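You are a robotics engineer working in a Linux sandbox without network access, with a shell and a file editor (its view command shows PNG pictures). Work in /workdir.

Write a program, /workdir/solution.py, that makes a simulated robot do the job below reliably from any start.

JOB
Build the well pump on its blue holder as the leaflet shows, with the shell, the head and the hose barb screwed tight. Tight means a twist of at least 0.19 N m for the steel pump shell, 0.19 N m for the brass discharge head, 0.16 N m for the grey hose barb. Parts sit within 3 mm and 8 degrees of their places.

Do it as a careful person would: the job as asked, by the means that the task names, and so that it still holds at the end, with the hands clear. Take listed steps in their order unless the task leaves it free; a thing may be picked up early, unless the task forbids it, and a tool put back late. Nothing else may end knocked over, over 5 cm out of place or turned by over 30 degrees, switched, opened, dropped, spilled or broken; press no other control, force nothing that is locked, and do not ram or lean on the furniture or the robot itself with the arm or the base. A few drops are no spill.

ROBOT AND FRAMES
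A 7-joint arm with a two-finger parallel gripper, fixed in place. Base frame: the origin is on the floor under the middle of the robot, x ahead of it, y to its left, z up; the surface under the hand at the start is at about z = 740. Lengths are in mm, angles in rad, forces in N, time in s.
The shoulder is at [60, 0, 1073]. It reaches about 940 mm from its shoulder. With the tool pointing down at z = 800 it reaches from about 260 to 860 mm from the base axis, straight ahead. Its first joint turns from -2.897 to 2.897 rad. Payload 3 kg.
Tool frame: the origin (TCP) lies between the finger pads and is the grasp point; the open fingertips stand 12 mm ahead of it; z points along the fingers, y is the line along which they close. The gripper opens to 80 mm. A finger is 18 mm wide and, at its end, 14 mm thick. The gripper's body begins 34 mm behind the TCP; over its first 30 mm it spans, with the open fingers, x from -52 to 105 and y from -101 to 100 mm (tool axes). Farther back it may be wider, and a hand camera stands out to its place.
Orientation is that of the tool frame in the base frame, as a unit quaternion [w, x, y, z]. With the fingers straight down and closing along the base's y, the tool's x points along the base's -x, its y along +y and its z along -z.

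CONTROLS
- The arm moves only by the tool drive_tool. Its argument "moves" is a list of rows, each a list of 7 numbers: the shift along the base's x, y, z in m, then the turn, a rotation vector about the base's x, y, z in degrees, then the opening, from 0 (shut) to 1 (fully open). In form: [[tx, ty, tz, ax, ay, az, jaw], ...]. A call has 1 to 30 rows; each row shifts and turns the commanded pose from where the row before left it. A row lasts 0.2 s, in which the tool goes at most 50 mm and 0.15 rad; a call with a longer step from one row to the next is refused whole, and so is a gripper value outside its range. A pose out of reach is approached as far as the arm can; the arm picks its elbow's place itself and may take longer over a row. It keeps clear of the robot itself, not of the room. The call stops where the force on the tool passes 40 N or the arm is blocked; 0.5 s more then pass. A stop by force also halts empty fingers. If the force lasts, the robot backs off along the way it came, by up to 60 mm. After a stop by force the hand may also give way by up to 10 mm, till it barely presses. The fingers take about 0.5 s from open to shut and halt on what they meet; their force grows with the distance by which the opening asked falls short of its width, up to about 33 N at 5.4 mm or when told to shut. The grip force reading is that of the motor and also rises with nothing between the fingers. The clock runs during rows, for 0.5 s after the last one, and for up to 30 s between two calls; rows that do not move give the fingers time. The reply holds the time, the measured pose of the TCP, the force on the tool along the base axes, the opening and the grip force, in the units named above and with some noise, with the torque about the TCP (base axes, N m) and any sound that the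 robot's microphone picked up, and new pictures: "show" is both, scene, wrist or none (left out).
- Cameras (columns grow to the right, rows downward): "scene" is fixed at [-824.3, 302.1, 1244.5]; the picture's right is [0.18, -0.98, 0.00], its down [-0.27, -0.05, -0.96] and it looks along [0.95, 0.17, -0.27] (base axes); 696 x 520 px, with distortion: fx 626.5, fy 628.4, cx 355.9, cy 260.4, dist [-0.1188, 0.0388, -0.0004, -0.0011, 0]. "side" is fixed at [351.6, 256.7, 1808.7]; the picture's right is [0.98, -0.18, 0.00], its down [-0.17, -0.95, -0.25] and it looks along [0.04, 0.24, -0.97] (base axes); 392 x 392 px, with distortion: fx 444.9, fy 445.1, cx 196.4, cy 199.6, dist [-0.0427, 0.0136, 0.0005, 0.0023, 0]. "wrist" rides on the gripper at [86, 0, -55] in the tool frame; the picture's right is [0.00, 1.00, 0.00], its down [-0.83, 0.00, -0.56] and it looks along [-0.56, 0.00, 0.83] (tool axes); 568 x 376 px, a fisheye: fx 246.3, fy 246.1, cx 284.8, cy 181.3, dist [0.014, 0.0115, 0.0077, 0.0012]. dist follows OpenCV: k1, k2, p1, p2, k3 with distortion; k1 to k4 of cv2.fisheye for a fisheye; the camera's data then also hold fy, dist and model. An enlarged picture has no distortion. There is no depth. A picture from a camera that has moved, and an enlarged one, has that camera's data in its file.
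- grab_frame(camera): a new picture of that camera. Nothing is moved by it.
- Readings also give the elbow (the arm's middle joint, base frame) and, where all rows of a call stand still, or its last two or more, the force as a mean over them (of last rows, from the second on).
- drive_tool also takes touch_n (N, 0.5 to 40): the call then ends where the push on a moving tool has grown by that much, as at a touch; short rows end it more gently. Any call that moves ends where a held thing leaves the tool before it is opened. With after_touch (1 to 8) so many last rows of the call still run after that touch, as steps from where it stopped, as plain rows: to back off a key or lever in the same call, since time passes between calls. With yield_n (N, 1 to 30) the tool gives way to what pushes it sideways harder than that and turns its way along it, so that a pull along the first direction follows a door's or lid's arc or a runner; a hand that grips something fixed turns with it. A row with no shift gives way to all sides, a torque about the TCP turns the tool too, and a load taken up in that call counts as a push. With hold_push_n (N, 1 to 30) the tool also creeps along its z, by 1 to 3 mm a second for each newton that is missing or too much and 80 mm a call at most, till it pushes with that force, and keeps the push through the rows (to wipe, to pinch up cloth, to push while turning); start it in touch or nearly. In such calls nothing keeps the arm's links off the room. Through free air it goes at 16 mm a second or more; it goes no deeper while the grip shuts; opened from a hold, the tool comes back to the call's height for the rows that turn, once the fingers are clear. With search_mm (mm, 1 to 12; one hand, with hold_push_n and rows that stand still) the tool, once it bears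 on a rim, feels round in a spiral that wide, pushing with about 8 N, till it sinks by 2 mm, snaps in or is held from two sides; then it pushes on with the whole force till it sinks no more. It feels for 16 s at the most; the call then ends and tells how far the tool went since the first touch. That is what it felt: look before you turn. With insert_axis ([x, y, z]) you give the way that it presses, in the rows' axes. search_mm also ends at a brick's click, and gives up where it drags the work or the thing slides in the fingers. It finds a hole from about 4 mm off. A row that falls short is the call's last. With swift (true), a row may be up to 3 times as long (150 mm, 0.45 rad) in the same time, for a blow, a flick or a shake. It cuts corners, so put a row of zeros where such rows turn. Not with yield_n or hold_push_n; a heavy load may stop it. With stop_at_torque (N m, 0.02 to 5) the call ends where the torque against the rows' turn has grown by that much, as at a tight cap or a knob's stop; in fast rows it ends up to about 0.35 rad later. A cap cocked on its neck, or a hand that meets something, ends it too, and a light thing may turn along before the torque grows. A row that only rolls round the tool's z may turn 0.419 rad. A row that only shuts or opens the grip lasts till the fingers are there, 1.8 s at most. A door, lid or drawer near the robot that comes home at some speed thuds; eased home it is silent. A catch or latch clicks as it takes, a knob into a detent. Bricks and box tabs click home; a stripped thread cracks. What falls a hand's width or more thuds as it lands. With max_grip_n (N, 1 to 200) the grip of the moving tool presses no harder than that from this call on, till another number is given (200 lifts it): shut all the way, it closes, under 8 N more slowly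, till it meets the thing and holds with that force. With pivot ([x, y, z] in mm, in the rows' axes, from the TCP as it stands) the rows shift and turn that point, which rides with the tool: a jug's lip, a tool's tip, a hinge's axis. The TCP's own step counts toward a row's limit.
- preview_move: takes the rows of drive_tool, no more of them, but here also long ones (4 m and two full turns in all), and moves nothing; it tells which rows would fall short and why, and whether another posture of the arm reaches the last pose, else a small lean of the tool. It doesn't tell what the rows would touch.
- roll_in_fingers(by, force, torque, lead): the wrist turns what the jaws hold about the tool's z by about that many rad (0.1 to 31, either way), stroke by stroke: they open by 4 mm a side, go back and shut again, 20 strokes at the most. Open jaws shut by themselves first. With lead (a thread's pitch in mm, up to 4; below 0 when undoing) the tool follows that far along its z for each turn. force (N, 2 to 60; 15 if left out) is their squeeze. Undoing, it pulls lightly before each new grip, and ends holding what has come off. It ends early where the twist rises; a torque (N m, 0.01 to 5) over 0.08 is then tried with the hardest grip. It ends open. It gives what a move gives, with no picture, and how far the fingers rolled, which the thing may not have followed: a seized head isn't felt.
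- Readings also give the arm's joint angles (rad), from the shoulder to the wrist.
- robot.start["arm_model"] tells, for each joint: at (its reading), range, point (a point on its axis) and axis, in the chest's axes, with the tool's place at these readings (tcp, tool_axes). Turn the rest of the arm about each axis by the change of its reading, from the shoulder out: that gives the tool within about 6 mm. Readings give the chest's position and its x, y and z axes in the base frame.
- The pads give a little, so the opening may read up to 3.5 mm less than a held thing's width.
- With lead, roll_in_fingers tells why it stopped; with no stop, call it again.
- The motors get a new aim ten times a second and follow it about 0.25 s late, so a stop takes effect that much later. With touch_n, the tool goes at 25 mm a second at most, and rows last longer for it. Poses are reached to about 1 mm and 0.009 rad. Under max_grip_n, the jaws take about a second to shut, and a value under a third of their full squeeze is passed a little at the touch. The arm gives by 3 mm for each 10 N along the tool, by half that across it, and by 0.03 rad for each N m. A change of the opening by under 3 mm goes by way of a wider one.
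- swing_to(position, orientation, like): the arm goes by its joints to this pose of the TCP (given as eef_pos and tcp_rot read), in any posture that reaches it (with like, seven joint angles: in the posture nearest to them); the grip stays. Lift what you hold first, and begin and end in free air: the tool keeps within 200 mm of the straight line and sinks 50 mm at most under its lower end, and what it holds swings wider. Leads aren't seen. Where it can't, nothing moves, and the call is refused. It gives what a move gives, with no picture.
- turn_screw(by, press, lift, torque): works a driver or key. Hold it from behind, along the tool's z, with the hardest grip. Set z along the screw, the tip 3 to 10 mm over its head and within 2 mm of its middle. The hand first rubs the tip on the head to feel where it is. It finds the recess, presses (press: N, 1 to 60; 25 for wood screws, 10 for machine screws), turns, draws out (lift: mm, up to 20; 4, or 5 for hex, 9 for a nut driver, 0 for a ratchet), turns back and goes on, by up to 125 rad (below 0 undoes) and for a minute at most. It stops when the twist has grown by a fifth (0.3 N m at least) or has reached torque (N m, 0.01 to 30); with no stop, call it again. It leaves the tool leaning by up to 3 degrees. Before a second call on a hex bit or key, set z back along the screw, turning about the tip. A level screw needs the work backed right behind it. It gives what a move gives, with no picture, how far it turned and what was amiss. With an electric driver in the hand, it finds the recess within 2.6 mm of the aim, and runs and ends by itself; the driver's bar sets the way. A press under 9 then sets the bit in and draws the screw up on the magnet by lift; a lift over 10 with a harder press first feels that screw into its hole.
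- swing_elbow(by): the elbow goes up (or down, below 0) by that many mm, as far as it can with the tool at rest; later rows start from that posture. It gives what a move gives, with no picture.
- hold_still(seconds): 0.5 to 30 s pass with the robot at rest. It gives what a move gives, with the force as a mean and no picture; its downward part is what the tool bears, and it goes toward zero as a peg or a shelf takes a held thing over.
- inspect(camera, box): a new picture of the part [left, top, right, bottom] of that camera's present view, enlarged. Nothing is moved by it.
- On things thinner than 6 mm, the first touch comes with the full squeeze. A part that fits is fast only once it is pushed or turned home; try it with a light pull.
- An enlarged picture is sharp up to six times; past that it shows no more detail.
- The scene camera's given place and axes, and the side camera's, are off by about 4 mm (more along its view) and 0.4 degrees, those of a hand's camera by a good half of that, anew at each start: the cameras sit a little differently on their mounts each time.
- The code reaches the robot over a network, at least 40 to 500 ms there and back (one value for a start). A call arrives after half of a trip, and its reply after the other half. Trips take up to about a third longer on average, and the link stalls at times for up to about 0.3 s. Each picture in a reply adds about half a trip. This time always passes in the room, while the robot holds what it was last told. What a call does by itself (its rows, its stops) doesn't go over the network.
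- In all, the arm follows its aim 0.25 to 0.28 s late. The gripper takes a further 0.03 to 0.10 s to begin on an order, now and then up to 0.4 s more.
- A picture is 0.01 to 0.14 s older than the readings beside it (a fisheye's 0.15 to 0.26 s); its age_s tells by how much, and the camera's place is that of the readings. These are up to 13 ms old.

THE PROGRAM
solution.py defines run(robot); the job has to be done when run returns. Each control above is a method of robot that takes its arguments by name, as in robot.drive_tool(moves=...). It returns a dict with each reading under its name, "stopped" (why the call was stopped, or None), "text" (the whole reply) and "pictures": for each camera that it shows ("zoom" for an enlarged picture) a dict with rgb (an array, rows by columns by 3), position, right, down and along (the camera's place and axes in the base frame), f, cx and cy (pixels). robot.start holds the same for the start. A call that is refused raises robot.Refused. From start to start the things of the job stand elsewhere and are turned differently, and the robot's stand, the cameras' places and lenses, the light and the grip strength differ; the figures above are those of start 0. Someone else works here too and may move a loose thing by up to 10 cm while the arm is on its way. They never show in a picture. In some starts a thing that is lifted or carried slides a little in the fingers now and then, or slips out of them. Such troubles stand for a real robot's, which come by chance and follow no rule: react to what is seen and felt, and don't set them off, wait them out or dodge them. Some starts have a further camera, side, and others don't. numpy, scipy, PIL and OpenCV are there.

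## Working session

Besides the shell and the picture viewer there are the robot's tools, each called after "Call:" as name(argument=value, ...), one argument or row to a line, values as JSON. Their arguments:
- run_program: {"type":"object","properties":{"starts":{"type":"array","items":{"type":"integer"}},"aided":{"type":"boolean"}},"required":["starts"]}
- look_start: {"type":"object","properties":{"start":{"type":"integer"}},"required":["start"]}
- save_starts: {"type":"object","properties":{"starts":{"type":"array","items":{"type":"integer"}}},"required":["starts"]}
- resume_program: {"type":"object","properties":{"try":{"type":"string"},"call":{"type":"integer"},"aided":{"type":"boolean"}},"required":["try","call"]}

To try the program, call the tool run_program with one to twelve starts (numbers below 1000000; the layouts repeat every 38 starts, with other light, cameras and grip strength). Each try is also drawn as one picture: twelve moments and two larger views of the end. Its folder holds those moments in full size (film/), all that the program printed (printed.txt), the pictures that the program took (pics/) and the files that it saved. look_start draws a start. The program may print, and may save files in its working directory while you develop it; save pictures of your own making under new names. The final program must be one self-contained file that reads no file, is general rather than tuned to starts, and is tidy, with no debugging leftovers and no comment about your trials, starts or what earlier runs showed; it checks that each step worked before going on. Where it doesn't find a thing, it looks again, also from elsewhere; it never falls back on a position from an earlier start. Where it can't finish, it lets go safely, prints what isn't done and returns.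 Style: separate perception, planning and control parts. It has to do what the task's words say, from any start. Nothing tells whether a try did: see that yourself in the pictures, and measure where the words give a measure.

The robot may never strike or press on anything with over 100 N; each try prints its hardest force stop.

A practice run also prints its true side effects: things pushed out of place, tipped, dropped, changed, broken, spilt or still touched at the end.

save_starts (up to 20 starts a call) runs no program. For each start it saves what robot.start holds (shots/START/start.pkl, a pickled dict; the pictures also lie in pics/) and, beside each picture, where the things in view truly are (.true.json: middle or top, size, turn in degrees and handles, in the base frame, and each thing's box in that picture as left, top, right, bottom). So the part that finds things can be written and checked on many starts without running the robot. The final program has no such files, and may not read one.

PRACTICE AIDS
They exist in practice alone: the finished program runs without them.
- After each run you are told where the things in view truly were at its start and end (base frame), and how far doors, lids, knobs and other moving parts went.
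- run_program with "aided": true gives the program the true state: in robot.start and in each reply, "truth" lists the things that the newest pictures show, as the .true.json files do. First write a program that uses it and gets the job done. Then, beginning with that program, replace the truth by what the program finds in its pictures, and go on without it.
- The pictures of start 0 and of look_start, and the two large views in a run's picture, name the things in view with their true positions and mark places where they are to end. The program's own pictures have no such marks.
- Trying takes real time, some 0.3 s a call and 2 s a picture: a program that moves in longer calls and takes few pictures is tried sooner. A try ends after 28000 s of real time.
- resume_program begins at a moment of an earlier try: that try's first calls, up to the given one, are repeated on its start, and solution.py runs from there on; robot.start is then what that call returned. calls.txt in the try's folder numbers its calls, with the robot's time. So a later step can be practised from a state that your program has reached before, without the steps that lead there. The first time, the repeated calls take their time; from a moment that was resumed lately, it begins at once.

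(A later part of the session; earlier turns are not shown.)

View /tmp/ends.png

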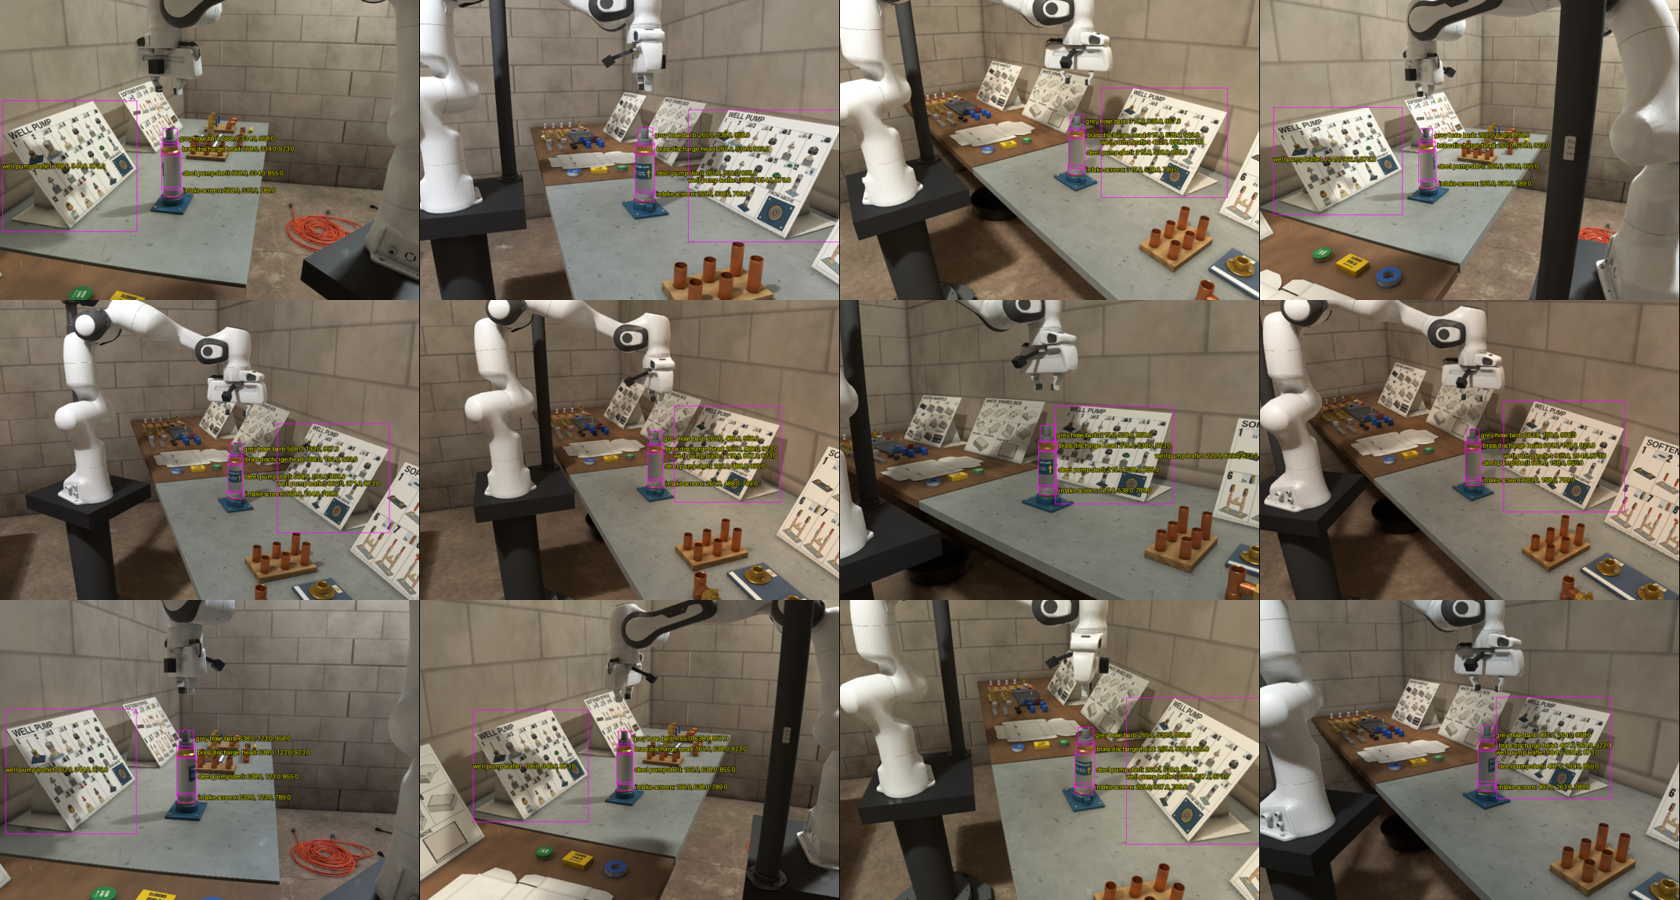

